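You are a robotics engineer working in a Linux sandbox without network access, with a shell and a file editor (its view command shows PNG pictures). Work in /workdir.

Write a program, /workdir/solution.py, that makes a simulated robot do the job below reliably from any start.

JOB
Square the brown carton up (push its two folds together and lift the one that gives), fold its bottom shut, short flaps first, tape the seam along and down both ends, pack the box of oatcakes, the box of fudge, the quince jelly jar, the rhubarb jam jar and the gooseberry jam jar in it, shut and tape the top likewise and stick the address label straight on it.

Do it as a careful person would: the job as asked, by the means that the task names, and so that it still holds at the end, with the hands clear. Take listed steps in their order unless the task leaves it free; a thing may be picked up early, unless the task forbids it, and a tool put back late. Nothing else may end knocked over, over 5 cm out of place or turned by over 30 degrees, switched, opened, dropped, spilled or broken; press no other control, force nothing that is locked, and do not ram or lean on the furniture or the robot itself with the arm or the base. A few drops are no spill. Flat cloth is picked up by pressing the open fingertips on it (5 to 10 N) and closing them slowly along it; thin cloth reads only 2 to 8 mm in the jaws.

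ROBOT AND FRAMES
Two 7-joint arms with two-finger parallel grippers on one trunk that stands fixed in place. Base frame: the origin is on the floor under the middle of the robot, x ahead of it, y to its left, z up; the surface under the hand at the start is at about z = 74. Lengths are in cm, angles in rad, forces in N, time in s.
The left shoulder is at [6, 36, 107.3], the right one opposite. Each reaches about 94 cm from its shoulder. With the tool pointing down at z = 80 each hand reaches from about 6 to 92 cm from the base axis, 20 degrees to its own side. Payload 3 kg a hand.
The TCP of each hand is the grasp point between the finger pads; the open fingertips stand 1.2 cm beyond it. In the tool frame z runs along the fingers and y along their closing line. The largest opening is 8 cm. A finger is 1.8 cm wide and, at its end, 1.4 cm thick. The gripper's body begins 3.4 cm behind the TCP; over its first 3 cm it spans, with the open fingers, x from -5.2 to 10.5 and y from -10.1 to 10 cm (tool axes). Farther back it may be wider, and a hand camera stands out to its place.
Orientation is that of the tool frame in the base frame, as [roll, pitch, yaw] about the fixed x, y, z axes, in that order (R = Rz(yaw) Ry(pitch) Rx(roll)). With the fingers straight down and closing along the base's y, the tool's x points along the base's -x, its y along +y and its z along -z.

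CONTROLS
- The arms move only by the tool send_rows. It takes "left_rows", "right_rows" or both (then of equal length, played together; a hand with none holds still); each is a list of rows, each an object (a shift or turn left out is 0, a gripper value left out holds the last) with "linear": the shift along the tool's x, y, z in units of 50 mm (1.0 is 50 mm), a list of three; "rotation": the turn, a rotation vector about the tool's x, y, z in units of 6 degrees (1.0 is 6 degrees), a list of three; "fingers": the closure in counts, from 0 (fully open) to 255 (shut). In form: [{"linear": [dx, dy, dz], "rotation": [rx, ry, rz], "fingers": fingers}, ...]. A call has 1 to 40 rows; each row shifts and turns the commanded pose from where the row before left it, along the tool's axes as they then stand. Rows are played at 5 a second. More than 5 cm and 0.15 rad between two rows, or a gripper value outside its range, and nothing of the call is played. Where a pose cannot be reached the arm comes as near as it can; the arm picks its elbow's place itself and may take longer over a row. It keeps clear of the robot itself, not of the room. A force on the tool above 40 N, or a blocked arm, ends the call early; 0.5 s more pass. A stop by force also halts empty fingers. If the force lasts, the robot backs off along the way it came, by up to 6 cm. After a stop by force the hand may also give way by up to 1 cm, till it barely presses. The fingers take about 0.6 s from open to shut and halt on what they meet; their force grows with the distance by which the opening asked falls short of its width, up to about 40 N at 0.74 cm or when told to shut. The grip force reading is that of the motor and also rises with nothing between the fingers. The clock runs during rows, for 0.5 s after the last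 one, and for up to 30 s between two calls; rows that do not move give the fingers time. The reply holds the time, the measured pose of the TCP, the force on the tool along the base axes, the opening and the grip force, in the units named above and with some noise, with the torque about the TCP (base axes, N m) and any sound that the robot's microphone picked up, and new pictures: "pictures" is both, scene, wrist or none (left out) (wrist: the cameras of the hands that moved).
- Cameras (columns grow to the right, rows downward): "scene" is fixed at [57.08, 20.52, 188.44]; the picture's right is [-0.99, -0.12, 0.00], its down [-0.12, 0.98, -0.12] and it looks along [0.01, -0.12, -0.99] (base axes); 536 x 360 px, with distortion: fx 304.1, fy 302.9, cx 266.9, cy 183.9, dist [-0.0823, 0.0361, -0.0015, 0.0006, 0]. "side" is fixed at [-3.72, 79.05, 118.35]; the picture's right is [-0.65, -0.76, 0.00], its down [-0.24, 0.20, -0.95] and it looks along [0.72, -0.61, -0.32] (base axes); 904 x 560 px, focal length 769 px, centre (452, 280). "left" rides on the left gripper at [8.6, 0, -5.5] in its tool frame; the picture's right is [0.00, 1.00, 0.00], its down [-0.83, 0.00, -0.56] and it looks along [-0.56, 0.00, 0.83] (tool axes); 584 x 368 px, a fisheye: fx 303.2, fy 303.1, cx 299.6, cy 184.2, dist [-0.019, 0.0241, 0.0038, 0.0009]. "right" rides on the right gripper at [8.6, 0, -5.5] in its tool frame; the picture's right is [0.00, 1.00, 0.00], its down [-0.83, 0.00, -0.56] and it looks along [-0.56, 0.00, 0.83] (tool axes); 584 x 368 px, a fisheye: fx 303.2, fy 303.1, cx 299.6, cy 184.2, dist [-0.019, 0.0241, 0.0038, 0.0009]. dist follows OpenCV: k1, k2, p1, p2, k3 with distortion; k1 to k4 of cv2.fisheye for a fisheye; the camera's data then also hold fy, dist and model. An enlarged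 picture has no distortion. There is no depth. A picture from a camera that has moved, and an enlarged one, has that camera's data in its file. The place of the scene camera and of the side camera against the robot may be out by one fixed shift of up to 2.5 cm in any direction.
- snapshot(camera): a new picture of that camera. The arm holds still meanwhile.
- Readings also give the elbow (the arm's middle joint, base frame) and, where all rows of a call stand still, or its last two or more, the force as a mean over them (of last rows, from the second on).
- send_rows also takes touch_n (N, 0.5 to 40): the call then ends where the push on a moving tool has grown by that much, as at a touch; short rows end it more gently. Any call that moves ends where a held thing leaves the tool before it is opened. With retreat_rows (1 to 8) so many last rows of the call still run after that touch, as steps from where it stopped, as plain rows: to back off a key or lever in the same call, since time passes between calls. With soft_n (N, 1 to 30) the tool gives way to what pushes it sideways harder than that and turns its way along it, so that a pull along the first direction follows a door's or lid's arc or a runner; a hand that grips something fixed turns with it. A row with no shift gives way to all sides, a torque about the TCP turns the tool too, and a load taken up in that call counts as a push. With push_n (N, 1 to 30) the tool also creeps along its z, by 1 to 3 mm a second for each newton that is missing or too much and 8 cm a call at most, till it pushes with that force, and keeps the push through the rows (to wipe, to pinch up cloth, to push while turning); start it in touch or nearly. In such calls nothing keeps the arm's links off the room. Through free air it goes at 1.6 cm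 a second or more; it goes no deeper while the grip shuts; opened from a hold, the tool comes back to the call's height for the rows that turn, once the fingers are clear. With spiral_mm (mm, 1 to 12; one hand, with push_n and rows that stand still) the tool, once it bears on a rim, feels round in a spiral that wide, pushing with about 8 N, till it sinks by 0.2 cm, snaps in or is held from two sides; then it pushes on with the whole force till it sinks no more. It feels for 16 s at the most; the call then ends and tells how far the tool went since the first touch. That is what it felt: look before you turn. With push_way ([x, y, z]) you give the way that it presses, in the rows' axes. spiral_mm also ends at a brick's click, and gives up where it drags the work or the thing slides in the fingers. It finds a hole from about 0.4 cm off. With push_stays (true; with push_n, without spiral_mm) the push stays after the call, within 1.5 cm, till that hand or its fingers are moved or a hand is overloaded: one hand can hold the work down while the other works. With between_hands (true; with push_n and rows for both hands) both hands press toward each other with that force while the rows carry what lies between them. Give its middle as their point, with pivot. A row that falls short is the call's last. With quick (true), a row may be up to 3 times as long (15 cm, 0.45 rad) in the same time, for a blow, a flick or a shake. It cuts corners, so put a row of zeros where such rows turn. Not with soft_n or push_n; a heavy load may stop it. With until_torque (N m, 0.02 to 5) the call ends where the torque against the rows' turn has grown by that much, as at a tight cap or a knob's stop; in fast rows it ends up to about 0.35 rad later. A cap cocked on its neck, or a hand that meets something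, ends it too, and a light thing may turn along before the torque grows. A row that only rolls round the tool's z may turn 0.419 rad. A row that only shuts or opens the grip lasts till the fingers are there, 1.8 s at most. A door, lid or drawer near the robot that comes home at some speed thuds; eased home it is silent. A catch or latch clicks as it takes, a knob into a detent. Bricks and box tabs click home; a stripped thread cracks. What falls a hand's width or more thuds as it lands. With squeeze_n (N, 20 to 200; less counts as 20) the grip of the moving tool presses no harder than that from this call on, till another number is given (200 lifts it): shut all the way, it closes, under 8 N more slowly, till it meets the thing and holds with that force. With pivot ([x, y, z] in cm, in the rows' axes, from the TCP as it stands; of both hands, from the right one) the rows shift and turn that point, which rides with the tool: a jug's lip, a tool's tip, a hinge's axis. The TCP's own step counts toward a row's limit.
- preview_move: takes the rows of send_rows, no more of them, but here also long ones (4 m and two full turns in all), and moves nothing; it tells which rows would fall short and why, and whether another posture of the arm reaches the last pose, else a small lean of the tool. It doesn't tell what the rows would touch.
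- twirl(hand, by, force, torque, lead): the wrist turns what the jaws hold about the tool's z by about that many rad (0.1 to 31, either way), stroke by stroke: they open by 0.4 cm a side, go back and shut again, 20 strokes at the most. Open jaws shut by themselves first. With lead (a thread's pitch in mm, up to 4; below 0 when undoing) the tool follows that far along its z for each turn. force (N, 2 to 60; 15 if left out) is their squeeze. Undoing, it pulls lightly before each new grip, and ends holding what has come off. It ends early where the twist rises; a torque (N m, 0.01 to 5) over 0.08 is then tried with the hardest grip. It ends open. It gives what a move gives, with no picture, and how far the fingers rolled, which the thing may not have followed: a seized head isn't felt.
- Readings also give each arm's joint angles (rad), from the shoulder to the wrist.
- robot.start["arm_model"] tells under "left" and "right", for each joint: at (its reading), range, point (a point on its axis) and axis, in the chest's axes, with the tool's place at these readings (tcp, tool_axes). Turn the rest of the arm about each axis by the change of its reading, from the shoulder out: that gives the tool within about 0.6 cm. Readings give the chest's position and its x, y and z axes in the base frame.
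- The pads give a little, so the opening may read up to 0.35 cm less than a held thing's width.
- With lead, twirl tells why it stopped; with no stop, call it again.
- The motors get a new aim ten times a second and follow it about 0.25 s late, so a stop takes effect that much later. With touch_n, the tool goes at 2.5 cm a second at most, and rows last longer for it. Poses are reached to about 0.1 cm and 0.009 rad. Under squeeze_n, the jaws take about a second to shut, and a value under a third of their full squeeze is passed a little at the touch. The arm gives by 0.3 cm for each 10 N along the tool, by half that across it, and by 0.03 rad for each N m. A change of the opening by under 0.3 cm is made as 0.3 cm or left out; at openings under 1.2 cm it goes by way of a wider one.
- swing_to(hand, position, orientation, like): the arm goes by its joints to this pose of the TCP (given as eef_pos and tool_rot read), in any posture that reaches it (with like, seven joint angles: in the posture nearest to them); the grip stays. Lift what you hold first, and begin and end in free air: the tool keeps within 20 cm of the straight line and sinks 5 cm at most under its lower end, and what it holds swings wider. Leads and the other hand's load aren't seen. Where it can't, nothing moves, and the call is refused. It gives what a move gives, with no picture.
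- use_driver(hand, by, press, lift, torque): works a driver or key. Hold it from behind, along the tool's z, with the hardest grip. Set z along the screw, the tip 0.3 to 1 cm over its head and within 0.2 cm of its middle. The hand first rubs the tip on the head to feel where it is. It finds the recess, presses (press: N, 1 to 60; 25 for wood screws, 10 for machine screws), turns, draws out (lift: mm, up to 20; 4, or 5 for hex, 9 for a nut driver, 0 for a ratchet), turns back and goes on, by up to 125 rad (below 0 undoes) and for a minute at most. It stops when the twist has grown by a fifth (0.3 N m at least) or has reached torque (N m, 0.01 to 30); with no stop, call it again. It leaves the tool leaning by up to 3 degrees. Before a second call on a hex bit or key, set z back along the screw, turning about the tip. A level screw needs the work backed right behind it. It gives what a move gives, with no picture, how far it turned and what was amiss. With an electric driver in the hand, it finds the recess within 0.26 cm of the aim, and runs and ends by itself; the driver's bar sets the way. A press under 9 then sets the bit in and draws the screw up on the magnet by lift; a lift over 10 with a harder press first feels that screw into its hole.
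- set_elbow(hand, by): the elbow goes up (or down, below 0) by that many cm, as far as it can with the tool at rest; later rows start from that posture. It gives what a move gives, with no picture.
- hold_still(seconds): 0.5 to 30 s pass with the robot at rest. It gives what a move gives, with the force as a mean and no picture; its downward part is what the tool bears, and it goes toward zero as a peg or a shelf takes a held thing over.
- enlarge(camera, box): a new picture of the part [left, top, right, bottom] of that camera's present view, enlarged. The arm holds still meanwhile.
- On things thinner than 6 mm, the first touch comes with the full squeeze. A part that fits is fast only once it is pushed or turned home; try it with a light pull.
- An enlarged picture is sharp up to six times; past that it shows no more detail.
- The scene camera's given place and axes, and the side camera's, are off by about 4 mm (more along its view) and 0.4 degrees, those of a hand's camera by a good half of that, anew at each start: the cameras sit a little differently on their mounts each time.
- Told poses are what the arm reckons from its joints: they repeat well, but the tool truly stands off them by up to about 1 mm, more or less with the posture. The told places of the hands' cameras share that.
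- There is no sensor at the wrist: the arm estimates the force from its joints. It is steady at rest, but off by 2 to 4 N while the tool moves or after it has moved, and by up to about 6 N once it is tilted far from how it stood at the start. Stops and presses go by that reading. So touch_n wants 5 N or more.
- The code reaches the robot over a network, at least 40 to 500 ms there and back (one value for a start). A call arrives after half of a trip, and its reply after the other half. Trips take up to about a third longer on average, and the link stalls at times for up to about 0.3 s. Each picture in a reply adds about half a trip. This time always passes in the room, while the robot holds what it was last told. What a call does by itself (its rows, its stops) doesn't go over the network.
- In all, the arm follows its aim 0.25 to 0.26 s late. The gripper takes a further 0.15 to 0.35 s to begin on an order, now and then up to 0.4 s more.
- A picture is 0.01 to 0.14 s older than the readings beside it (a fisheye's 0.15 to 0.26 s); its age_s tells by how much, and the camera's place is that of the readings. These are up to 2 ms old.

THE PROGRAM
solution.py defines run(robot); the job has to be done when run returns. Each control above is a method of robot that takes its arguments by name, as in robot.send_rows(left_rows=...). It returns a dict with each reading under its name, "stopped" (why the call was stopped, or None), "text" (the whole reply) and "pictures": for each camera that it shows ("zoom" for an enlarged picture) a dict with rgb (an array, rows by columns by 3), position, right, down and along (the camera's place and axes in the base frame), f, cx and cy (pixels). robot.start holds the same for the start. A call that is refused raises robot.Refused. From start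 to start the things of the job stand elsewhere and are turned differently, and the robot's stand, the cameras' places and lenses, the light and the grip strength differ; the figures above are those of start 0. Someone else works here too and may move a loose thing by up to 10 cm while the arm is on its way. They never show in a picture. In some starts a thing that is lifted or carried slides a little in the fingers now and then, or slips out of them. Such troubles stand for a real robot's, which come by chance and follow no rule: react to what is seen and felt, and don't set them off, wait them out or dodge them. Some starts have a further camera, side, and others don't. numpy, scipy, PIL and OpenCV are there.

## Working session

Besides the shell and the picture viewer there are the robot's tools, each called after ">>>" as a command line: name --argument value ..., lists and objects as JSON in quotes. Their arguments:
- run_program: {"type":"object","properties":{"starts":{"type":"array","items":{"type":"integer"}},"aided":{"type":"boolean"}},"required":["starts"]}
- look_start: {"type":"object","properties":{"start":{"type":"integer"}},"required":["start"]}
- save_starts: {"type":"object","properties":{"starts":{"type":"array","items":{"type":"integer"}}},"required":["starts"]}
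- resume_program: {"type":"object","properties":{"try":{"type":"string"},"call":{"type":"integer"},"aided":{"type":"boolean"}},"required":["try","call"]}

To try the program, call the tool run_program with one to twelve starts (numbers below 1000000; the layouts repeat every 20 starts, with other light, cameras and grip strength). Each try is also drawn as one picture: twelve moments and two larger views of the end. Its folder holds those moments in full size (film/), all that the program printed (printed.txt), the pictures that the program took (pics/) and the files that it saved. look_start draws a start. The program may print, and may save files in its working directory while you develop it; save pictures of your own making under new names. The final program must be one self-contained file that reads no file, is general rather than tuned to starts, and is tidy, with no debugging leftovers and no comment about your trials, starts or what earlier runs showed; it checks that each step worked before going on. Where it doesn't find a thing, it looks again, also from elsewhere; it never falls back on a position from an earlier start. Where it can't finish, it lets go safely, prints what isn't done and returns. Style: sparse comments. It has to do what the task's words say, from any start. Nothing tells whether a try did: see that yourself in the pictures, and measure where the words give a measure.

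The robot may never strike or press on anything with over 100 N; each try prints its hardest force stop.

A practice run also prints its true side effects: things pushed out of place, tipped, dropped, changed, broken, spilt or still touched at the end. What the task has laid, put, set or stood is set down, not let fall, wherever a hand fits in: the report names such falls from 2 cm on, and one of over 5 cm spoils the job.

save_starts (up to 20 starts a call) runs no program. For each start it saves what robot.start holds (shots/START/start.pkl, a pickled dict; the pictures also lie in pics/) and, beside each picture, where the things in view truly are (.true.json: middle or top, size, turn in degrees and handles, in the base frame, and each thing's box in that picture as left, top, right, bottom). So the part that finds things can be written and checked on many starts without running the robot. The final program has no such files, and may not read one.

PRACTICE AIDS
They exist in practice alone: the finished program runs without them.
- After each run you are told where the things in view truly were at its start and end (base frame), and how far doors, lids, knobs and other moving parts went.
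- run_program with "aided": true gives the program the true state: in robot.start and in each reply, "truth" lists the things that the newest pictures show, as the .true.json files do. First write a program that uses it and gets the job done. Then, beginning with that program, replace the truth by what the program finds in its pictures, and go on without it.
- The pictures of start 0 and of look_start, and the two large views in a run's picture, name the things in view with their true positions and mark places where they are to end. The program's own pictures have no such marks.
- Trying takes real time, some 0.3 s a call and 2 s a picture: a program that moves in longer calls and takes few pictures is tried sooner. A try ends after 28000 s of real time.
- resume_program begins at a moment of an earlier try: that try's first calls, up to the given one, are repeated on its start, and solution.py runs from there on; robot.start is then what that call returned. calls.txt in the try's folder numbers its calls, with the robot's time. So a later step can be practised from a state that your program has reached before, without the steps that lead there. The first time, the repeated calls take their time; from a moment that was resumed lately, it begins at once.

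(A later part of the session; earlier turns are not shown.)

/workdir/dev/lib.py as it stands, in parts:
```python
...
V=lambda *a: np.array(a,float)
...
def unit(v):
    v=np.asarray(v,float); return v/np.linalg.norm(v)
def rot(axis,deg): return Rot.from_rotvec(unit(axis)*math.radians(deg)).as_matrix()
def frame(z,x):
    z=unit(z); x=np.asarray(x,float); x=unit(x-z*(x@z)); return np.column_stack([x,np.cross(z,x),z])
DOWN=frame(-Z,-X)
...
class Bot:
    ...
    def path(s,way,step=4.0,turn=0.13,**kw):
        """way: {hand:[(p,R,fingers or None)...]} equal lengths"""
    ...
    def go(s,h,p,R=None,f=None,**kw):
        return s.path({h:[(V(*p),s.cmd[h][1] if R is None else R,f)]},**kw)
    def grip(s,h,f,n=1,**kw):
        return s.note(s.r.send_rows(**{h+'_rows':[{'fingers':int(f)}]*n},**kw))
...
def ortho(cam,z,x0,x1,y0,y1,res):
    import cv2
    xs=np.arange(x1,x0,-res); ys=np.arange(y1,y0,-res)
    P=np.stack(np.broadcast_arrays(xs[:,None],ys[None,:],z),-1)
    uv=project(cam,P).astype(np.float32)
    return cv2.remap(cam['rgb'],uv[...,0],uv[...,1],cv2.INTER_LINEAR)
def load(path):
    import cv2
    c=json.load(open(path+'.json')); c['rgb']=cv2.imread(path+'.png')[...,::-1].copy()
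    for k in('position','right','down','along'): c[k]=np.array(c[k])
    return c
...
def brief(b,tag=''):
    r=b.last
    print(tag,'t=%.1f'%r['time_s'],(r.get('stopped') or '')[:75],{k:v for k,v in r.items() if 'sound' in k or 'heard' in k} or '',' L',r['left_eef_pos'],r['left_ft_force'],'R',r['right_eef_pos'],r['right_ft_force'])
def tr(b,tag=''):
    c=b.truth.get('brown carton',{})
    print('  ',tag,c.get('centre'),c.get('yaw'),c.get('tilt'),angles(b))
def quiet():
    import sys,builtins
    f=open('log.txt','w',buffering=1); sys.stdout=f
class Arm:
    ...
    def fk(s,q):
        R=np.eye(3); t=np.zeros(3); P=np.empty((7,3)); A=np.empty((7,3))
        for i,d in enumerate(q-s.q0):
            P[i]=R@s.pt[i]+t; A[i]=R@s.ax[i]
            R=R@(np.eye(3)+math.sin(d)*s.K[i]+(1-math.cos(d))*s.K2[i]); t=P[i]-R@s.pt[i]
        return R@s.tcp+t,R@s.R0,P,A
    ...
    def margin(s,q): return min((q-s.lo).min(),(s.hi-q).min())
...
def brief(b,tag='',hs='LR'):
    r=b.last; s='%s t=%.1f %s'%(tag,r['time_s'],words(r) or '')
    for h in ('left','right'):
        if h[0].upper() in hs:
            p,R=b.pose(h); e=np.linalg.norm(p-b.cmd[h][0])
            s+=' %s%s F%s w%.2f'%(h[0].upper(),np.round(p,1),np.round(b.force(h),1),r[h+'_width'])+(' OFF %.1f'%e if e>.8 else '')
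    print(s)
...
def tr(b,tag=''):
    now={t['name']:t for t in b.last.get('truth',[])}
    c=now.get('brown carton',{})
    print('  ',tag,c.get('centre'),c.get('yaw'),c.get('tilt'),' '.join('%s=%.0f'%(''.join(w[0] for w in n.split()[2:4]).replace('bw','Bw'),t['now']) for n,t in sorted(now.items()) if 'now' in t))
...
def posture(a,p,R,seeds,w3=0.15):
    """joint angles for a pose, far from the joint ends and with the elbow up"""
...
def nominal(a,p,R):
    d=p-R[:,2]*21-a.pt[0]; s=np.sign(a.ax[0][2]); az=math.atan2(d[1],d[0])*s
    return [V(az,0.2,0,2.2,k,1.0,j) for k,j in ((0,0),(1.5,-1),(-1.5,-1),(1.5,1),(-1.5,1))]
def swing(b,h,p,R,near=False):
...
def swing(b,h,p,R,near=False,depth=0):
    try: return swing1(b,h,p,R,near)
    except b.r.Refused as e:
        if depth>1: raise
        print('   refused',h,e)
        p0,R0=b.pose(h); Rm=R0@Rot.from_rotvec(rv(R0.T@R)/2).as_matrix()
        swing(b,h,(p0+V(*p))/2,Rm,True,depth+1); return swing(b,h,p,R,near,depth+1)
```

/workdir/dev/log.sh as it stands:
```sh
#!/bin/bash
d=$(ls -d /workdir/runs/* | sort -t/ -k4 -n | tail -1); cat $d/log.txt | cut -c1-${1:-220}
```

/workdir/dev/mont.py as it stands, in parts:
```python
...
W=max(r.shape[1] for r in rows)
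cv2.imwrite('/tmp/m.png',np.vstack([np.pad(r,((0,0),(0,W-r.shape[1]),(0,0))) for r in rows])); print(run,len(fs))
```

>>> resume_program --try "runs/034_start10" --call 162 --aided true

```text
start 10: the program ran to its end; ended at 287 s after 32 calls; force stops 0; side effects: none; picture: runs/037_start10/film.png
truly, at the start (base frame, cm): brown carton middle [50.5, -1.3, 74.2], turned -94.0 degrees; box of oatcakes middle [65.4, 41.2, 77.4], turned -73.0 degrees; brown carton inside top [46.3, -1.0, 81.3], turned -94.0 degrees; box of fudge middle [59.1, 31.9, 77.1], turned -73.0 degrees; quince jelly jar middle [46.0, 37.8, 77.5], turned -73.0 degrees; rhubarb jam jar middle [49.7, 29.5, 77.5], turned -73.0 degrees; gooseberry jam jar middle [54.6, 40.5, 77.5], turned -73.0 degrees; address label middle [55.2, -48.4, 81.5], turned -92.0 degrees; preserves tray middle [56.4, 36.4, 74.5], turned -73.0 degrees; brown carton left bottom flap middle [42.7, 2.3, 74.8], turned to 0.0 degrees (shut 90.0, open 0.0); brown carton front bottom flap middle [42.1, -0.7, 74.2], turned to 0.0 degrees (shut 90.0, open 0.0); brown carton back bottom flap middle [41.1, -14.6, 75.1], turned to 0.0 degrees (shut 90.0, open 0.0); brown carton left wall middle [50.7, 1.7, 74.8], turned to 2.0 degrees (shut 90.0, open 0.0); brown carton back wall middle [49.5, -15.2, 75.1], turned to 178.0 degrees (shut 90.0, open 0.0); brown carton right bottom flap middle [41.3, -17.7, 74.4], turned to -0.0 degrees (shut 90.0, open 0.0); brown carton left top flap middle [58.6, 1.1, 74.8], turned to 0.0 degrees (shut 90.0, open 0.0)
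truly, at the end (base frame, cm): brown carton middle [50.8, 8.3, 85.9], turned 179.0 degrees; box of oatcakes middle [65.4, 41.2, 77.4], turned -73.0 degrees; brown carton inside top [50.7, 1.2, 90.1], turned 179.0 degrees; box of fudge middle [59.1, 31.9, 77.1], turned -73.0 degrees; quince jelly jar middle [46.0, 37.8, 77.5], turned -73.0 degrees; rhubarb jam jar middle [49.7, 29.5, 77.5], turned -73.0 degrees; gooseberry jam jar middle [54.6, 40.5, 77.5], turned -73.0 degrees; address label middle [55.2, -48.4, 81.5], turned -92.0 degrees; brown carton back wall middle [49.9, -6.0, 85.9], turned to 92.7 degrees (shut 90.0, open 0.0); brown carton front bottom flap middle [50.8, 4.8, 90.7], turned to 90.0 degrees (shut 90.0, open 0.0); brown carton back bottom flap middle [50.0, -2.4, 90.7], turned to 89.9 degrees (shut 90.0, open 0.0); brown carton front top flap middle [50.8, 8.3, 77.5], turned to 1.0 degrees (shut 90.0, open 0.0); brown carton back top flap middle [49.9, -5.9, 77.5], turned to 0.9 degrees (shut 90.0, open 0.0); brown carton left bottom flap middle [57.0, 1.2, 90.3], turned to 89.7 degrees (shut 90.0, open 0.0); brown carton right bottom flap middle [43.8, 1.2, 90.3], turned to 89.7 degrees (shut 90.0, open 0.0); brown carton left wall middle [60.6, 0.9, 85.9], turned to 87.3 degrees (shut 90.0, open 0.0)
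truly, parts that move: brown carton left bottom flap turns from 90 (shut) to 0 (open) degrees: 0 at the start, 0 to 89.7 on the way, 89.7 at the end; brown carton front bottom flap turns from 90 (shut) to 0 (open) degrees: 0 at the start, 0 to 90 on the way, 90 at the end; brown carton back bottom flap turns from 90 (shut) to 0 (open) degrees: 0 at the start, 0 to 90 on the way, 89.9 at the end; brown carton left wall turns from 90 (shut) to 0 (open) degrees: 2 at the start, 2 to 87.4 on the way, 87.3 at the end; brown carton back wall turns from 90 (shut) to 0 (open) degrees: 178 at the start, 92.6 to 178 on the way, 92.7 at the end; brown carton right bottom flap turns from 90 (shut) to 0 (open) degrees: -0 at the start, -0 to 89.7 on the way, 89.7 at the end; brown carton left top flap turns from 90 (shut) to 0 (open) degrees: 0 at the start, 0 to 0 on the way, 0 at the end; brown carton front top flap turns from 90 (shut) to 0 (open) degrees: 1.8 at the start, 1 to 1.8 on the way, 1 at the end
```

```bash
cd /workdir; dev/log.sh 160
```

```text
   swing left e0.000 [ 0.18 -0.14  0.    2.45  0.94  0.95 -2.03] got [ 0.18 -0.14  0.01  2.45  0.94  0.95 -2.02] t=245.4 
   swing right e0.000 [ 0.24 -0.16  0.01  2.47  0.99  0.88 -1.98] got [ 0.32 -0.16 -0.07  2.48  0.98  0.87 -1.98] t=248.9 
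(42, 0) t=252.2  L[50.8  9.9 86.1] F[ 0.7 17.   0.3] w7.98 R[50.4 -7.7 86.1] F[ -2.8 -17.6  -1.2] w8.00
 up t=253.3  L[50.8  9.9 88.1] F[ 1.  17.8 -1.3] w7.98 R[50.4 -7.7 88.2] F[ -0.6 -16.2  -2.9] w8.00
    [50.8, 8.3, 85.9] 179.0 90 bb=90 bt=1 Bw=93 fb=90 ft=1 lb=90 lw=87 rb=90
(42, 100) t=258.2  L[50.9  9.9 86.1] F[ 0.5 15.6  0.6] w4.88 R[50.5 -7.7 86.1] F[ -1.8 -17.8  -0.5] w4.88
 up t=259.3  L[50.8 10.  88.2] F[-0.1 16.6 -1.1] w4.88 R[50.5 -7.7 88.1] F[ -0.6 -16.1  -0.5] w4.88
    [50.8, 8.3, 85.9] 179.0 90 bb=90 bt=1 Bw=93 fb=90 ft=1 lb=90 lw=87 rb=90
(42, 255) t=264.6  L[50.9  9.9 86.2] F[-0.2 16.4  0.8] w0.00 R[50.5 -7.7 86.1] F[ -1.6 -16.8  -1.1] w0.00
 up t=265.8  L[50.8 10.  88.2] F[ 0.1 15.8 -1.3] w0.00 R[50.5 -7.7 88.2] F[ -0.4 -16.2  -4.5] w0.00
    [50.8, 8.3, 85.9] 179.0 90 bb=90 bt=1 Bw=93 fb=90 ft=1 lb=90 lw=87 rb=90
(60, 0) t=271.0  L[50.8 10.  85.7] F[ 0.3 16.1  0.5] w7.96 R[50.4 -7.8 85.6] F[ -1.9 -15.6  -2.4] w8.00
 up t=272.2  L[50.8 10.  87.7] F[ 0.1 16.9 -2.2] w7.96 R[50.5 -7.8 87.7] F[ -0.2 -16.7  -4.1] w8.00
    [50.8, 8.3, 85.9] 179.0 90 bb=90 bt=1 Bw=93 fb=90 ft=1 lb=90 lw=87 rb=90
(36, 0) t=277.6  L[50.9  9.9 86.4] F[ 0.4 18.6  0.1] w7.96 R[50.5 -7.7 86.3] F[ -2.2 -18.5  -1.2] w8.00
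 up t=278.8  L[50.8  9.9 88.4] F[ 0.1 16.6 -0.6] w7.96 R[50.4 -7.7 88.2] F[ -0.8 -16.4  -2.9] w8.00
    [50.8, 8.3, 85.9] 179.0 90 bb=90 bt=1 Bw=93 fb=90 ft=1 lb=90 lw=87 rb=90
(30, 0) t=283.4  L[50.7  9.9 86.4] F[ 0.  10.4  0.5] w7.96 R[50.4 -7.6 86.5] F[ -0.3 -11.4   0.3] w8.00
 up t=284.6  L[50.7  9.9 88.4] F[ 0.7 11.4 -1.2] w7.96 R[50.4 -7.6 88.4] F[ -2.7 -11.1  -2. ] w8.00
    [50.8, 8.3, 85.9] 179.0 90 bb=90 bt=1 Bw=93 fb=90 ft=1 lb=90 lw=87 rb=90
```

```bash
cd /workdir; cat > solution.py <<'E'
import sys,os
sys.path.insert(0,'/workdir/dev')
from lib import *
def run(robot):
    try: run2(robot)
    except Exception as e: print('FAILED',repr(e))
def run2(robot):
    quiet()
    b=Bot(robot)
    C=V(50.5,1.1,85.85); a=unit(V(1,-.02,0)); d=np.cross(Z,a)
    def both(c,pitch,gap,up=0,tilt=42,f=0):
        w={}
        for h,s in (('left',1),('right',-1)):
            R=rot(d,pitch)@rot(a,-s*tilt)@frame(-Z,d*s)
            w[h]=(c+d*s*(7.35+gap)-R@V(-.9,0,1.2)+Z*up,R,f)
        return w
    def move(ws,**kw): return b.path({h:[w[h] for w in ws] for h in ('left','right')},**kw)
    w=both(C,0,8,16)
    for h in w: swing(b,h,*w[h][:2])
    move([both(C,0,3,0)]*2+[both(C,0,1,0)]); move([both(C,0,-.7,0)],step=.5); brief(b,'sq')
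    move([both(C+X*2,0,-.7,0)],step=.5); brief(b,'fwd'); tr(b)
    move([both(C,0,-.7,0)],step=.5); brief(b,'back'); tr(b)
    move([both(C-Z*2,0,-.7,0)],step=.5); brief(b,'dn'); tr(b)
    move([both(C,0,-.7,0)],step=.5); brief(b,'up'); tr(b)
    move([both(C,0,-.1,0)],step=.5)
    try:
        move([both(C,0,-.1,0)]*6+[both(C,0,-.1,2)],step=.3,push_n=15,between_hands=True); brief(b,'between'); tr(b)
    except Exception as e: print(e)
    move([both(C,0,-.1,0)],step=.5); move([both(C,0,3,0)],step=1)
    for tilt in (78,):
        move([both(C,0,3,1.5,tilt,0)]*2+[both(C,0,1,1.5,tilt,0)]); move([both(C,0,-.7,1.5,tilt,0)],step=.5); brief(b,tilt)
        move([both(C,0,-.7,3.5,tilt)],step=.7); brief(b,' up'); tr(b)
        move([both(C,0,-.7,1.5,tilt)],step=.7); move([both(C,0,4,5,tilt)],step=1)
    move([both(C,0,6,10,42)])
    for tilt in (42,10,0):
        R=rot(a,-tilt)@frame(-Z,d); p=V(40,16,74)-R@V(.9 if tilt else 0,0,1.2)
        b.path({'left':[(p+Z*10,R,200),(p+Z*1,R,200)]}); b.go('left',p-Z*.5,step=.4); brief(b,'table %d'%tilt,'L')
        b.go('left',p-Z*.5+X*2,step=.5); brief(b,' x+','L'); b.go('left',p-Z*.5,step=.5); brief(b,' x-','L'); b.go('left',p+Z*4)
E
```

```text
(no output)
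```

>>> resume_program --try "runs/034_start10" --call 162 --aided true

```text
start 10: the program ran to its end; ended at 293 s after 33 calls; force stops 5, the hardest at 105 N; side effects: none; picture: runs/038_start10/film.png
truly, at the start (base frame, cm): brown carton middle [50.5, -1.3, 74.2], turned -94.0 degrees; box of oatcakes middle [65.4, 41.2, 77.4], turned -73.0 degrees; brown carton inside top [46.3, -1.0, 81.3], turned -94.0 degrees; box of fudge middle [59.1, 31.9, 77.1], turned -73.0 degrees; quince jelly jar middle [46.0, 37.8, 77.5], turned -73.0 degrees; rhubarb jam jar middle [49.7, 29.5, 77.5], turned -73.0 degrees; gooseberry jam jar middle [54.6, 40.5, 77.5], turned -73.0 degrees; address label middle [55.2, -48.4, 81.5], turned -92.0 degrees; preserves tray middle [56.4, 36.4, 74.5], turned -73.0 degrees; brown carton left bottom flap middle [42.7, 2.3, 74.8], turned to 0.0 degrees (shut 90.0, open 0.0); brown carton front bottom flap middle [42.1, -0.7, 74.2], turned to 0.0 degrees (shut 90.0, open 0.0); brown carton back bottom flap middle [41.1, -14.6, 75.1], turned to 0.0 degrees (shut 90.0, open 0.0); brown carton left wall middle [50.7, 1.7, 74.8], turned to 2.0 degrees (shut 90.0, open 0.0); brown carton back wall middle [49.5, -15.2, 75.1], turned to 178.0 degrees (shut 90.0, open 0.0); brown carton right bottom flap middle [41.3, -17.7, 74.4], turned to -0.0 degrees (shut 90.0, open 0.0); brown carton left top flap middle [58.6, 1.1, 74.8], turned to 0.0 degrees (shut 90.0, open 0.0)
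truly, at the end (base frame, cm): brown carton middle [51.1, 8.2, 85.9], turned 178.0 degrees; box of oatcakes middle [65.4, 41.2, 77.4], turned -73.0 degrees; brown carton inside top [50.9, 1.0, 90.1], turned 178.0 degrees; box of fudge middle [59.1, 31.9, 77.1], turned -73.0 degrees; quince jelly jar middle [46.0, 37.8, 77.5], turned -73.0 degrees; rhubarb jam jar middle [49.7, 29.5, 77.5], turned -73.0 degrees; gooseberry jam jar middle [54.6, 40.5, 77.5], turned -73.0 degrees; address label middle [55.2, -48.4, 81.5], turned -92.0 degrees; brown carton back bottom flap middle [50.2, -2.6, 90.7], turned to 90.0 degrees (shut 90.0, open 0.0); brown carton back wall middle [50.1, -6.2, 85.9], turned to 92.7 degrees (shut 90.0, open 0.0); brown carton front top flap middle [51.1, 8.1, 77.5], turned to 0.9 degrees (shut 90.0, open 0.0); brown carton right top flap middle [40.4, 1.3, 77.9], turned to -0.0 degrees (shut 90.0, open 0.0); brown carton right wall middle [40.4, 1.3, 85.9], turned to 87.3 degrees (shut 90.0, open 0.0); brown carton right bottom flap middle [44.0, 1.1, 90.3], turned to 89.7 degrees (shut 90.0, open 0.0); brown carton left bottom flap middle [57.2, 1.0, 90.3], turned to 89.7 degrees (shut 90.0, open 0.0); brown carton front bottom flap middle [51.0, 4.6, 90.7], turned to 90.0 degrees (shut 90.0, open 0.0)
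truly, parts that move: brown carton left bottom flap turns from 90 (shut) to 0 (open) degrees: 0 at the start, 0 to 89.7 on the way, 89.7 at the end; brown carton front bottom flap turns from 90 (shut) to 0 (open) degrees: 0 at the start, 0 to 90 on the way, 90 at the end; brown carton back bottom flap turns from 90 (shut) to 0 (open) degrees: 0 at the start, 0 to 90 on the way, 90 at the end; brown carton left wall turns from 90 (shut) to 0 (open) degrees: 2 at the start, 2 to 87.4 on the way, 87.3 at the end; brown carton back wall turns from 90 (shut) to 0 (open) degrees: 178 at the start, 92.6 to 178 on the way, 92.7 at the end; brown carton right bottom flap turns from 90 (shut) to 0 (open) degrees: -0 at the start, -0 to 89.7 on the way, 89.7 at the end; brown carton left top flap turns from 90 (shut) to 0 (open) degrees: 0 at the start, 0 to 0 on the way, 0 at the end; brown carton front top flap turns from 90 (shut) to 0 (open) degrees: 1.8 at the start, 0.9 to 1.8 on the way, 0.9 at the end
```

```bash
cd /workdir; dev/log.sh 160
```

```text
   swing left e0.000 [ 0.18 -0.14  0.    2.45  0.94  0.95 -2.03] got [ 0.17 -0.14  0.02  2.44  0.95  0.95 -2.02] t=245.4 
   swing right e0.000 [ 0.24 -0.16  0.01  2.47  0.99  0.88 -1.98] got [ 0.32 -0.16 -0.07  2.47  0.98  0.88 -1.97] t=248.9 
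sq t=252.2  L[50.8  9.9 86.2] F[ 0.4 16.4 -0.3] w7.98 R[50.5 -7.7 86.1] F[ -3.1 -17.   -1.8] w8.00
fwd t=253.5  L[52.8  9.9 86.2] F[-0.5 16.6 -0.4] w7.98 R[52.5 -7.7 86.2] F[ -3.4 -14.7  -1.6] w8.00
    [50.8, 8.4, 85.9] 179.0 90 bb=90 bt=1 Bw=93 fb=90 ft=1 lb=90 lw=87 rb=90
back t=254.9  L[50.9  9.9 86.1] F[ 0.9 17.2 -0.2] w7.98 R[50.5 -7.7 86.1] F[  0.4 -17.8  -2.6] w8.00
    [50.8, 8.3, 85.9] 179.0 90 bb=90 bt=1 Bw=93 fb=90 ft=1 lb=90 lw=87 rb=90
dn t=256.2  L[50.8  9.9 84.2] F[ 0.2 15.6  0.2] w7.98 R[50.4 -7.7 84.2] F[ -0.9 -15.1  -0.6] w8.00
    [50.8, 8.3, 85.9] 179.0 90 bb=90 bt=1 Bw=93 fb=90 ft=1 lb=90 lw=87 rb=90
up t=257.6  L[50.8  9.9 86.1] F[ 0.8 17.5 -0.8] w7.98 R[50.5 -7.7 86.1] F[ -1.5 -15.6  -2.2] w8.00
    [50.8, 8.3, 85.9] 179.0 90 bb=90 bt=1 Bw=93 fb=90 ft=1 lb=90 lw=87 rb=90
between t=261.7  L[50.8  9.9 88.1] F[ 1.9 15.6 -0.2] w7.98 R[50.4 -7.7 88.1] F[ -0.1 -16.5  -3.2] w8.00
    [50.8, 8.3, 85.9] 179.0 90 bb=90 bt=1 Bw=93 fb=90 ft=1 lb=90 lw=87 rb=90
78 t=267.8  L[50.8  9.8 86.7] F[-2.  28.5  3.5] w7.96 R[50.5 -7.6 86.8] F[ -2.7 -30.1   1.9] w7.98
 up t=268.9  L[50.8  9.8 88.6] F[-0.2 27.6 -0.6] w7.96 R[50.5 -7.6 88.6] F[ -2.4 -28.2  -3.5] w7.98
    [51.1, 8.3, 87.8] 179.0 90 bb=90 bt=1 Bw=93 fb=90 ft=1 lb=90 lw=87 rb=90
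table 42 t=277.3 ['stopped in row 5 (left hand): the force on the tool passed its limit at 41 N (the readings are from after the stop); the commanded pose is no
 x+ t=278.5 ['stopped in row 4 (left hand): the force on the tool passed its limit at 43 N (the readings are from after the stop); the commanded pose is now the
 x- t=279.6  L[40.2 16.  75.5] F[ 6.5 -4.1 16.9] w1.72
table 10 t=283.9  L[40.  15.3 75.4] F[-1.1 -1.3 15.7] w1.70
 x+ t=285.1 ['stopped in row 4 (left hand): the force on the tool passed its limit at 62 N (the readings are from after the stop); the commanded pose is now the
 x- t=286.1  L[40.5 15.5 75.4] F[10.9  5.  12.7] w1.60
table 0 t=289.9  L[40.  16.  75.2] F[-3.4  3.  15.1] w1.72
 x+ t=291.0 ['stopped in row 3 (left hand): the force on the tool passed its limit at 43 N (the readings are from after the stop); the commanded pose is now the
 x- t=292.0  L[40.4 15.9 75.2] F[ 4.4  0.7 14.1] w1.66
```

```bash
cd /workdir
python3 - <<'E'
import json,glob,pickle,numpy as np
for i in range(20):
    T={}
    for f in glob.glob(f'shots/{i}/pics/*.true.json'):
        d=json.load(open(f))
        for t in (d if isinstance(d,list) else d.get('things',d)): T[t['name']]=t
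    if i==0: print(list(T)); print(T.get('preserves tray'))
    g=lambda n:(T[n]['centre'][:2],T[n].get('yaw')) if n in T else None
    s=pickle.load(open(f'shots/{i}/start.pkl','rb'))
    c=T['brown carton']; y=np.radians(c['yaw']); m=np.array(c['centre'][:2])+7*np.array([np.cos(y),np.sin(y)])
    print(i,'flat',np.round(m),c['yaw'],'tray',g('preserves tray'),'gun',g('red tape gun'),'lab',g('address label'),[ (n,g(n)) for n in T if 'leaf' in n or 'sheet' in n or 'instr' in n],s['chest position'][2],'side' in s['pictures'])
E
```

```text
['brown carton', 'box of oatcakes', 'brown carton inside', 'box of fudge', 'quince jelly jar', 'rhubarb jam jar', 'gooseberry jam jar', 'address label', 'brown carton back bottom flap', 'brown carton right bottom flap', 'brown carton back wall', 'red tape gun', 'brown carton front bottom flap', 'brown carton left bottom flap', 'brown carton back top flap', 'brown carton left wall']
None
0 flat [64.  4.] -83.0 tray None gun ([60.2, -25.6], 0.0) lab ([59.2, -40.1], -104.0) [] 107.29 True
1 flat [46.  6.] -91.0 tray ([46.3, 43.8], -143.0) gun None lab ([49.3, -38.8], -99.0) [('carton leaflet', ([75.7, 7.0], -91.0))] 107.31 True
2 flat [51.  7.] -86.0 tray None gun None lab ([53.1, -40.1], -107.0) [] 107.31 True
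3 flat [63. -4.] -114.0 tray None gun ([64.9, -35.1], 0.0) lab ([62.1, -49.6], -103.0) [] 107.31 True
4 flat [63. 10.] -107.0 tray None gun ([67.2, -21.0], 2.0) lab ([66.6, -35.5], -91.0) [] 107.28 True
5 flat [58. -1.] -85.0 tray ([56.5, 34.3], 3.0) gun None lab ([59.2, -43.7], -89.0) [] 107.29 True
6 flat [64. -4.] -100.0 tray ([66.5, 33.8], -81.0) gun ([60.6, -30.4], 0.0) lab ([61.3, -45.9], -86.0) [] 107.3 TrueTraceback (most recent call last):
  File "<stdin>", line 10, in <module>
KeyError: 'brown carton'
```

```bash
cd /workdir; cat > dev/truths.py <<'E'
import json,glob,pickle,numpy as np
def truth(i):
    T={}
    for f in glob.glob(f'/workdir/shots/{i}/pics/*.true.json'):
        d=json.load(open(f))
        for t in (d if isinstance(d,list) else d.get('things',d)): T[t['name']]=t
    return T
E
python3 - <<'E'
import sys; sys.path.insert(0,'dev')
from truths import *
from lib import *
import cv2
ims=[]
for i in range(20):
    T=truth(i); g=lambda n:(T[n]['centre'][:2],T[n].get('yaw')) if n in T else None
    if 'carton leaflet' in T: print(i,T['carton leaflet'])
    c=load(f'shots/{i}/pics/000_scene'); o=ortho(c,74,15,100,-65,65,0.33)
    for x in range(20,100,20): cv2.line(o,(0,int((100-x)/.33)),(o.shape[1],int((100-x)/.33)),(255,255,0),1)
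    for y in range(-60,61,20): cv2.line(o,(int((65-y)/.33),0),(int((65-y)/.33),o.shape[0]),(255,255,0) if y else (255,0,0),1)
    cv2.putText(o,str(i),(4,16),0,.6,(255,0,255),2); ims.append(o)
cv2.imwrite('/tmp/m.png',np.vstack([np.hstack(ims[k:k+4]) for k in range(0,20,4)])[...,::-1])
E
```

```text
1 {'name': 'carton leaflet', 'centre': [75.7, 7.0, 87.3], 'size': [42.0, 19.3, 26.5], 'yaw': -91.0, 'tilt': 0, 'foot_top_z': [74.0, 100.5], 'box': [18, 230, 264, 408]}
9 {'name': 'carton leaflet', 'centre': [81.1, -6.3, 87.3], 'size': [42.0, 19.3, 26.5], 'yaw': -85.0, 'tilt': 0, 'foot_top_z': [74.0, 100.5], 'box': [13, 219, 241, 390]}
12 {'name': 'carton leaflet', 'centre': [78.8, 5.4, 87.3], 'size': [42.0, 19.3, 26.5], 'yaw': -82.0, 'tilt': 0, 'foot_top_z': [74.0, 100.5], 'box': [-26, 229, 164, 397]}
14 {'name': 'carton leaflet', 'centre': [75.5, -3.3, 87.3], 'size': [42.0, 19.3, 26.5], 'yaw': -90.0, 'tilt': 0, 'foot_top_z': [74.0, 100.5], 'box': [-17, 180, 231, 378]}
15 {'name': 'carton leaflet', 'centre': [80.5, -3.3, 87.3], 'size': [42.0, 19.3, 26.5], 'yaw': -90.0, 'tilt': 0, 'foot_top_z': [74.0, 100.5], 'box': [-26, 207, 168, 382]}
17 {'name': 'carton leaflet', 'centre': [84.7, 0.8, 87.3], 'size': [42.0, 19.3, 26.5], 'yaw': -80.0, 'tilt': 0, 'foot_top_z': [74.0, 100.5], 'box': [37, 212, 254, 377]}
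19 {'name': 'carton leaflet', 'centre': [70.7, 1.8, 87.3], 'size': [42.0, 19.3, 26.5], 'yaw': -86.0, 'tilt': 0, 'foot_top_z': [74.0, 100.5], 'box': [-12, 213, 224, 401]}
```

View /tmp/m.png

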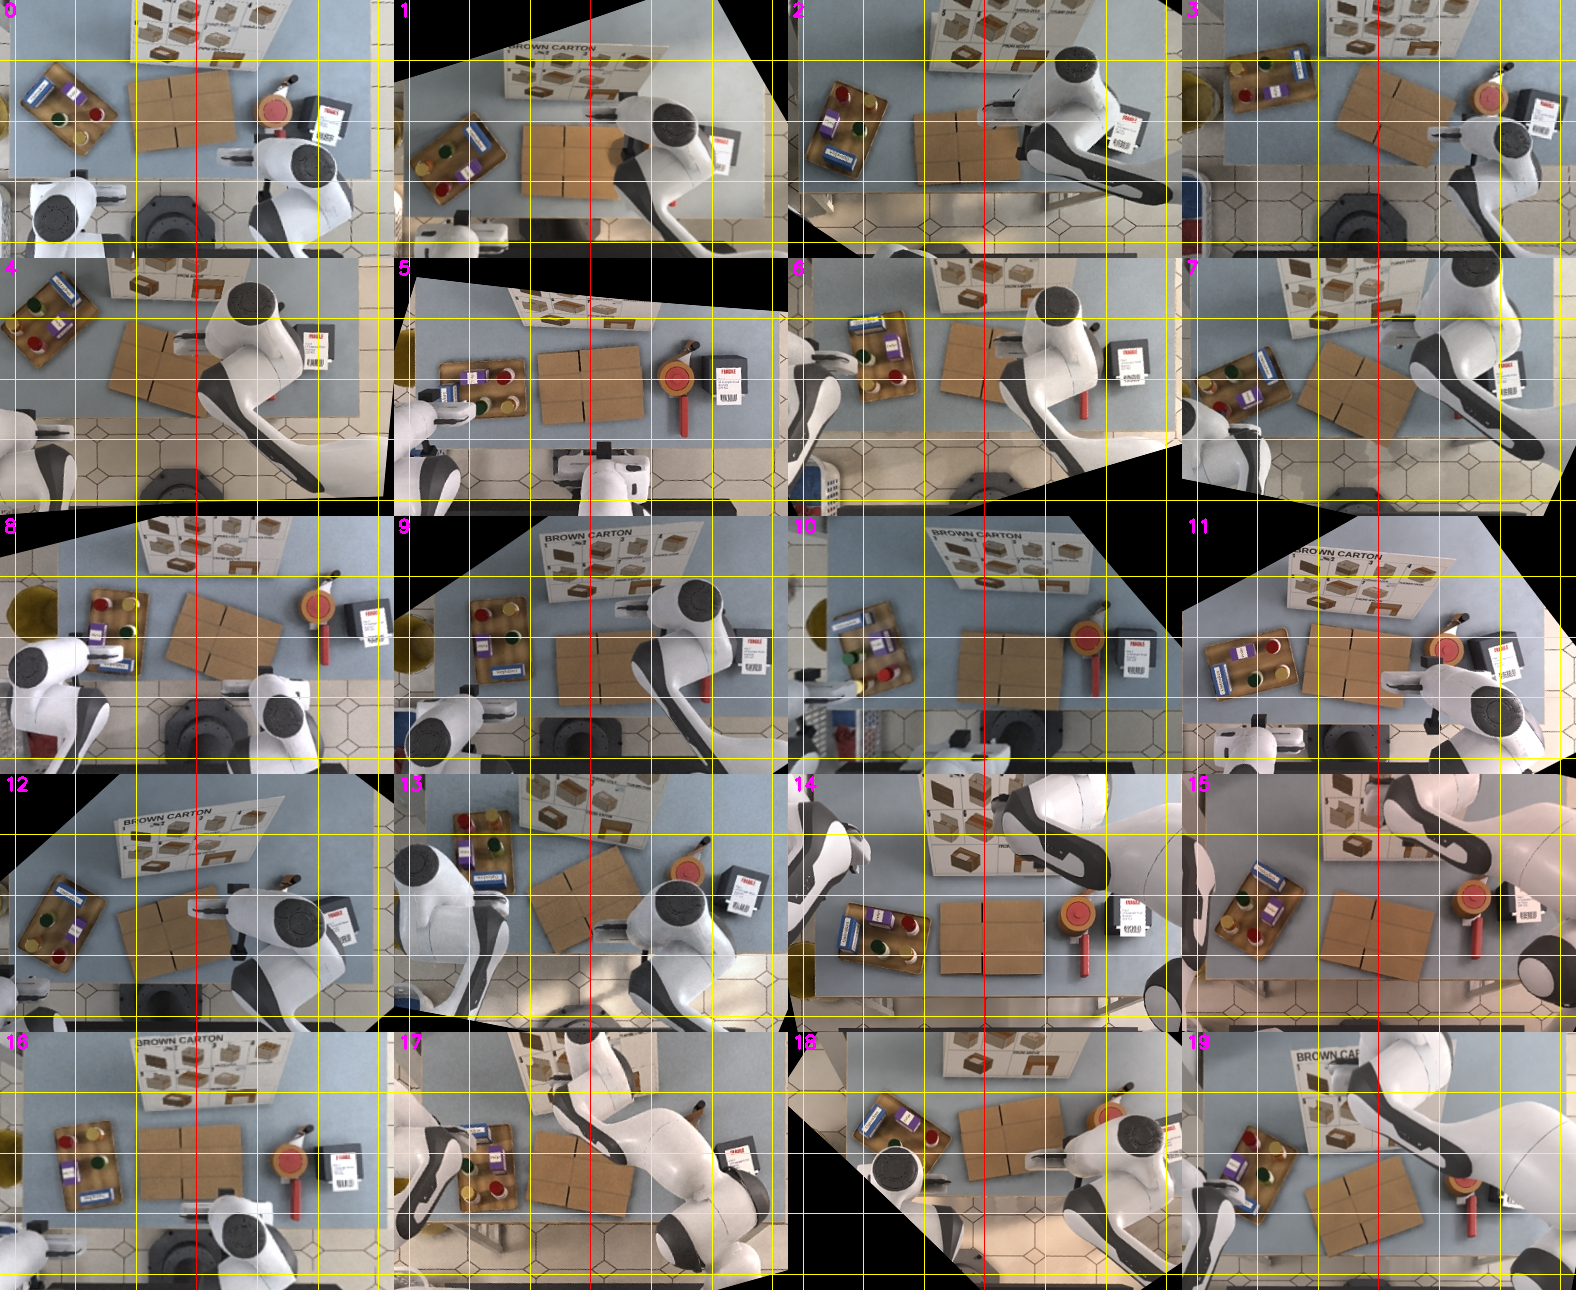

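```bash
cd /workdir
cat > /tmp/k.py <<'E'
import sys,pickle; sys.path.insert(0,'/workdir/dev')
from lib import *
D=pickle.load(open('/workdir/shots/0/start.pkl','rb'))
A={k:Arm(D['arm_model'][k],V(*D['chest position'])) for k in('left','right')}
def track(h,poses,tag):
    a=A[h]; p,R=poses[0]; q,e=posture(a,p,R,nominal(a,p,R)); out=[]
    for p,R in poses[1:]:
        q,e=posture(a,p,R,[q]); out.append((a.margin(q),e,q))
    w=min(out,key=lambda o:o[0]-10*o[1]); print(tag,'margin %.2f err %.3f'%w[:2],w[2],'last',out[-1][2],'elbow',a.fk(out[-1][2])[2][3])
if __name__=='__main__':
  for cx in (44,50,59):
    for cy in (0,8):
        P=V(cx-10.3,cy-7.2,88)
        for nm,R1 in (('camdown',DOWN),('camup',frame(-Z,X))):
            track('right',[(P+Z*15,R1)]+[(P+Z*8-X*4,rot(Y,-t)@R1) for t in (20,40,60,80,90)]+[(P-X*4,rot(Y,-90)@R1)],f'{cx} {cy} {nm}')
  print('tape near wall')
  roller=DOWN.T@V(18.75,-3.5,0)
  for cx,cy,yaw in ((45,0,0),(45,5,0),(45,0,-12),(45,5,-12),(47,-4,-12),(50,0,0),(50,0,-12),(59,0,0),(59,0,-12)):
    a=rot(Z,yaw)@X; d=np.cross(Z,a)
    for top in (91.05,84.15):
      M=V(cx,cy,top)
      def T(x,z,psi): Rt=rot(d,-psi)@frame(d,Z); return M+a*x+Z*z-Rt@roller,Rt
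      track('right',[T(14,2,10),T(11,-5,10),T(10,1,10),T(0,1,10),T(-5,1,25),T(-9,1,45),T(-12.4,0,62),T(-12,-5,62)],f'{cx} {cy} {yaw} {top}')
E
python3 /tmp/k.py
```

```text
44 0 camdown margin 0.03 err 0.000 [ 0.11 -0.77  1.18  3.    0.19  0.24  1.08] last [ 0.11 -1.69  2.31  2.86  0.55  0.32  1.78] elbow [-25.16 -33.43  97.88]
44 0 camup margin 0.13 err 0.000 [ 1.1  -0.35  0.1   2.91 -1.55  0.91 -0.69] last [ 1.37  0.33  0.09  2.76 -1.69  1.59 -0.06] elbow [  8.9  -18.34 134.61]
44 8 camdown margin 0.00 err 0.003 [-0.05 -1.73  2.11  2.67  0.31  0.36  1.83] last [-0.05 -1.73  2.11  2.67  0.31  0.36  1.83] elbow [-24.13 -27.34  98.15]
44 8 camup margin 0.36 err 0.000 [ 1.18 -0.12  0.1   2.68 -1.48  0.98 -0.69] last [ 1.39  0.42  0.09  2.55 -1.67  1.59 -0.18] elbow [  8.9  -15.94 132.9 ]
50 0 camdown margin 0.00 err 0.049 [-0.15 -1.73  2.3   2.82  0.6   0.1   1.72] last [-0.15 -1.73  2.3   2.82  0.6   0.1   1.72] elbow [-23.13 -25.5   96.93]
50 0 camup margin 0.20 err 0.000 [ 1.06 -0.11  0.11  2.84 -1.87  1.24 -0.39] last [ 1.28  0.34 -0.02  2.72 -1.88  1.54 -0.07] elbow [ 11.33 -18.57 134.39]
50 8 camdown margin 0.00 err 0.685 [ 0.71  0.2   0.6   2.61 -1.86  1.58  2.08] last [-0.14  1.36  1.12  2.64 -2.86  2.41  2.08] elbow [ 38.38 -32.92 110.34]
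50 8 camup margin 0.42 err 0.000 [ 1.19  0.07  0.07  2.62 -1.78  1.28 -0.45] last [ 1.32  0.43 -0.    2.52 -1.82  1.52 -0.19] elbow [ 11.08 -16.06 132.65]
59 0 camdown margin 0.00 err 0.750 [ 0.34  0.12  0.63  2.71 -2.17  1.44  2.08] last [-0.48  1.14  1.08  2.73 -2.86  2.09  2.08] elbow [ 36.31 -43.59 116.85]
59 0 camup margin 0.33 err 0.000 [ 1.    0.1  -0.03  2.7  -2.14  1.38 -0.28] last [ 1.2   0.39 -0.19  2.61 -2.11  1.43 -0.09] elbow [ 14.56 -18.41 133.44]
59 8 camdown margin 0.00 err 0.533 [ 0.08  0.25  0.96  2.51 -2.06  1.33  2.08] last [-0.26  1.26  1.11  2.53 -2.86  2.14  2.08] elbow [ 38.05 -36.97 113.56]
59 8 camup margin 0.54 err 0.000 [ 1.14  0.23 -0.06  2.5  -2.02  1.37 -0.36] last [ 1.25  0.48 -0.15  2.41 -2.    1.4  -0.2 ] elbow [ 14.08 -15.77 131.62]
tape near wall
45 0 0 91.05 margin 0.00 err 0.093 [ 1.52 -0.68 -0.6   3.04  2.46  0.86 -1.01] last [ 1.44 -0.37 -0.55  3.04  2.45  1.17 -1.01] elbow [  9.64 -41.48 139.29]
45 0 0 84.15 margin 0.00 err 0.091 [ 1.33 -0.25 -0.41  3.04  2.48  1.31 -1.  ] last [ 0.74  0.08  0.16  3.04  2.47  1.55 -1.08] elbow [ 13.02 -27.85 138.13]
45 5 0 91.05 margin 0.06 err 0.000 [ 1.34 -0.2  -0.27  2.98  2.61  1.24 -0.95] last [ 1.34 -0.2  -0.27  2.98  2.61  1.24 -0.95] elbow [  8.53 -34.97 139.84]
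45 5 0 84.15 margin 0.06 err 0.000 [ 1.24 -0.11 -0.16  2.98  2.64  1.33 -0.97] last [ 0.68  0.14  0.34  2.93  2.59  1.48 -1.08] elbow [ 13.76 -26.15 137.45]
45 0 -12 91.05 margin 0.00 err 0.087 [ 1.64 -0.44 -0.46  2.97  2.86  0.98 -1.18] last [ 1.64 -0.22 -0.47  2.99  2.86  1.21 -1.11] elbow [  9.72 -35.46 139.74]
45 0 -12 84.15 margin 0.00 err 0.119 [ 1.52 -0.12 -0.31  2.99  2.86  1.3  -1.08] last [ 0.31  0.19  0.8   2.94  2.86  1.47 -1.2 ] elbow [ 15.28 -26.76 137.21]
45 5 -12 91.05 margin 0.00 err 0.168 [ 1.4  -0.08 -0.13  2.85  2.86  1.2  -1.06] last [ 1.4  -0.08 -0.13  2.85  2.86  1.2  -1.06] elbow [  8.03 -30.59 139.44]
45 5 -12 84.15 margin 0.00 err 0.188 [ 1.23 -0.01  0.06  2.85  2.86  1.27 -1.06] last [-0.38  1.13  1.18  2.73  2.61  1.05 -2.  ] elbow [ 36.61 -40.09 117.96]
47 -4 -12 91.05 margin 0.00 err 0.038 [ 1.59 -0.33 -0.61  3.04  2.76  1.18 -1.13] last [ 1.59 -0.33 -0.61  3.04  2.76  1.18 -1.13] elbow [ 10.84 -39.81 139.37]
47 -4 -12 84.15 margin 0.00 err 0.040 [ 1.5  -0.21 -0.47  3.04  2.81  1.3  -1.09] last [ 0.65  0.1   0.36  3.03  2.79  1.54 -1.11] elbow [ 12.79 -27.19 138.  ]
50 0 0 91.05 margin 0.01 err 0.000 [ 1.28 -0.51 -0.47  3.03  2.29  1.01 -0.83] last [ 1.1  -0.24 -0.33  3.02  2.31  1.28 -0.88] elbow [  8.44 -37.1  139.84]
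50 0 0 84.15 margin 0.01 err 0.000 [ 0.98 -0.14 -0.19  3.02  2.34  1.37 -0.92] last [ 0.58  0.12  0.16  2.96  2.3   1.51 -1.05] elbow [ 15.38 -28.38 137.64]
50 0 -12 91.05 margin 0.06 err 0.000 [ 1.35 -0.35 -0.3   2.92  2.8   1.01 -1.  ] last [ 1.28 -0.15 -0.24  2.92  2.8   1.22 -1.  ] elbow [  8.87 -33.4  139.72]
50 0 -12 84.15 margin 0.04 err 0.000 [ 1.17 -0.07 -0.11  2.92  2.82  1.3  -1.  ] last [ 0.42  0.19  0.56  2.88  2.74  1.44 -1.13] elbow [ 15.99 -26.82 137.01]
59 0 0 91.05 margin 0.18 err 0.000 [ 0.77 -0.25 -0.16  2.86  2.1   1.25 -0.65] last [ 0.64 -0.05 -0.06  2.83  2.12  1.37 -0.78] elbow [ 11.58 -32.48 139.28]
59 0 0 84.15 margin 0.21 err 0.000 [ 0.56  0.01  0.02  2.82  2.13  1.41 -0.83] last [ 0.38  0.22  0.16  2.76  2.1   1.46 -0.96] elbow [ 19.36 -29.19 136.31]
59 0 -12 91.05 margin 0.26 err 0.000 [ 0.99 -0.18 -0.15  2.78  2.55  1.09 -0.81] last [ 0.84 -0.01 -0.02  2.77  2.56  1.24 -0.87] elbow [ 11.38 -30.34 139.01]
59 0 -12 84.15 margin 0.27 err 0.000 [ 0.72  0.05  0.09  2.77  2.57  1.29 -0.91] last [ 0.34  0.26  0.42  2.71  2.51  1.36 -1.06] elbow [ 19.54 -27.72 135.84]
```

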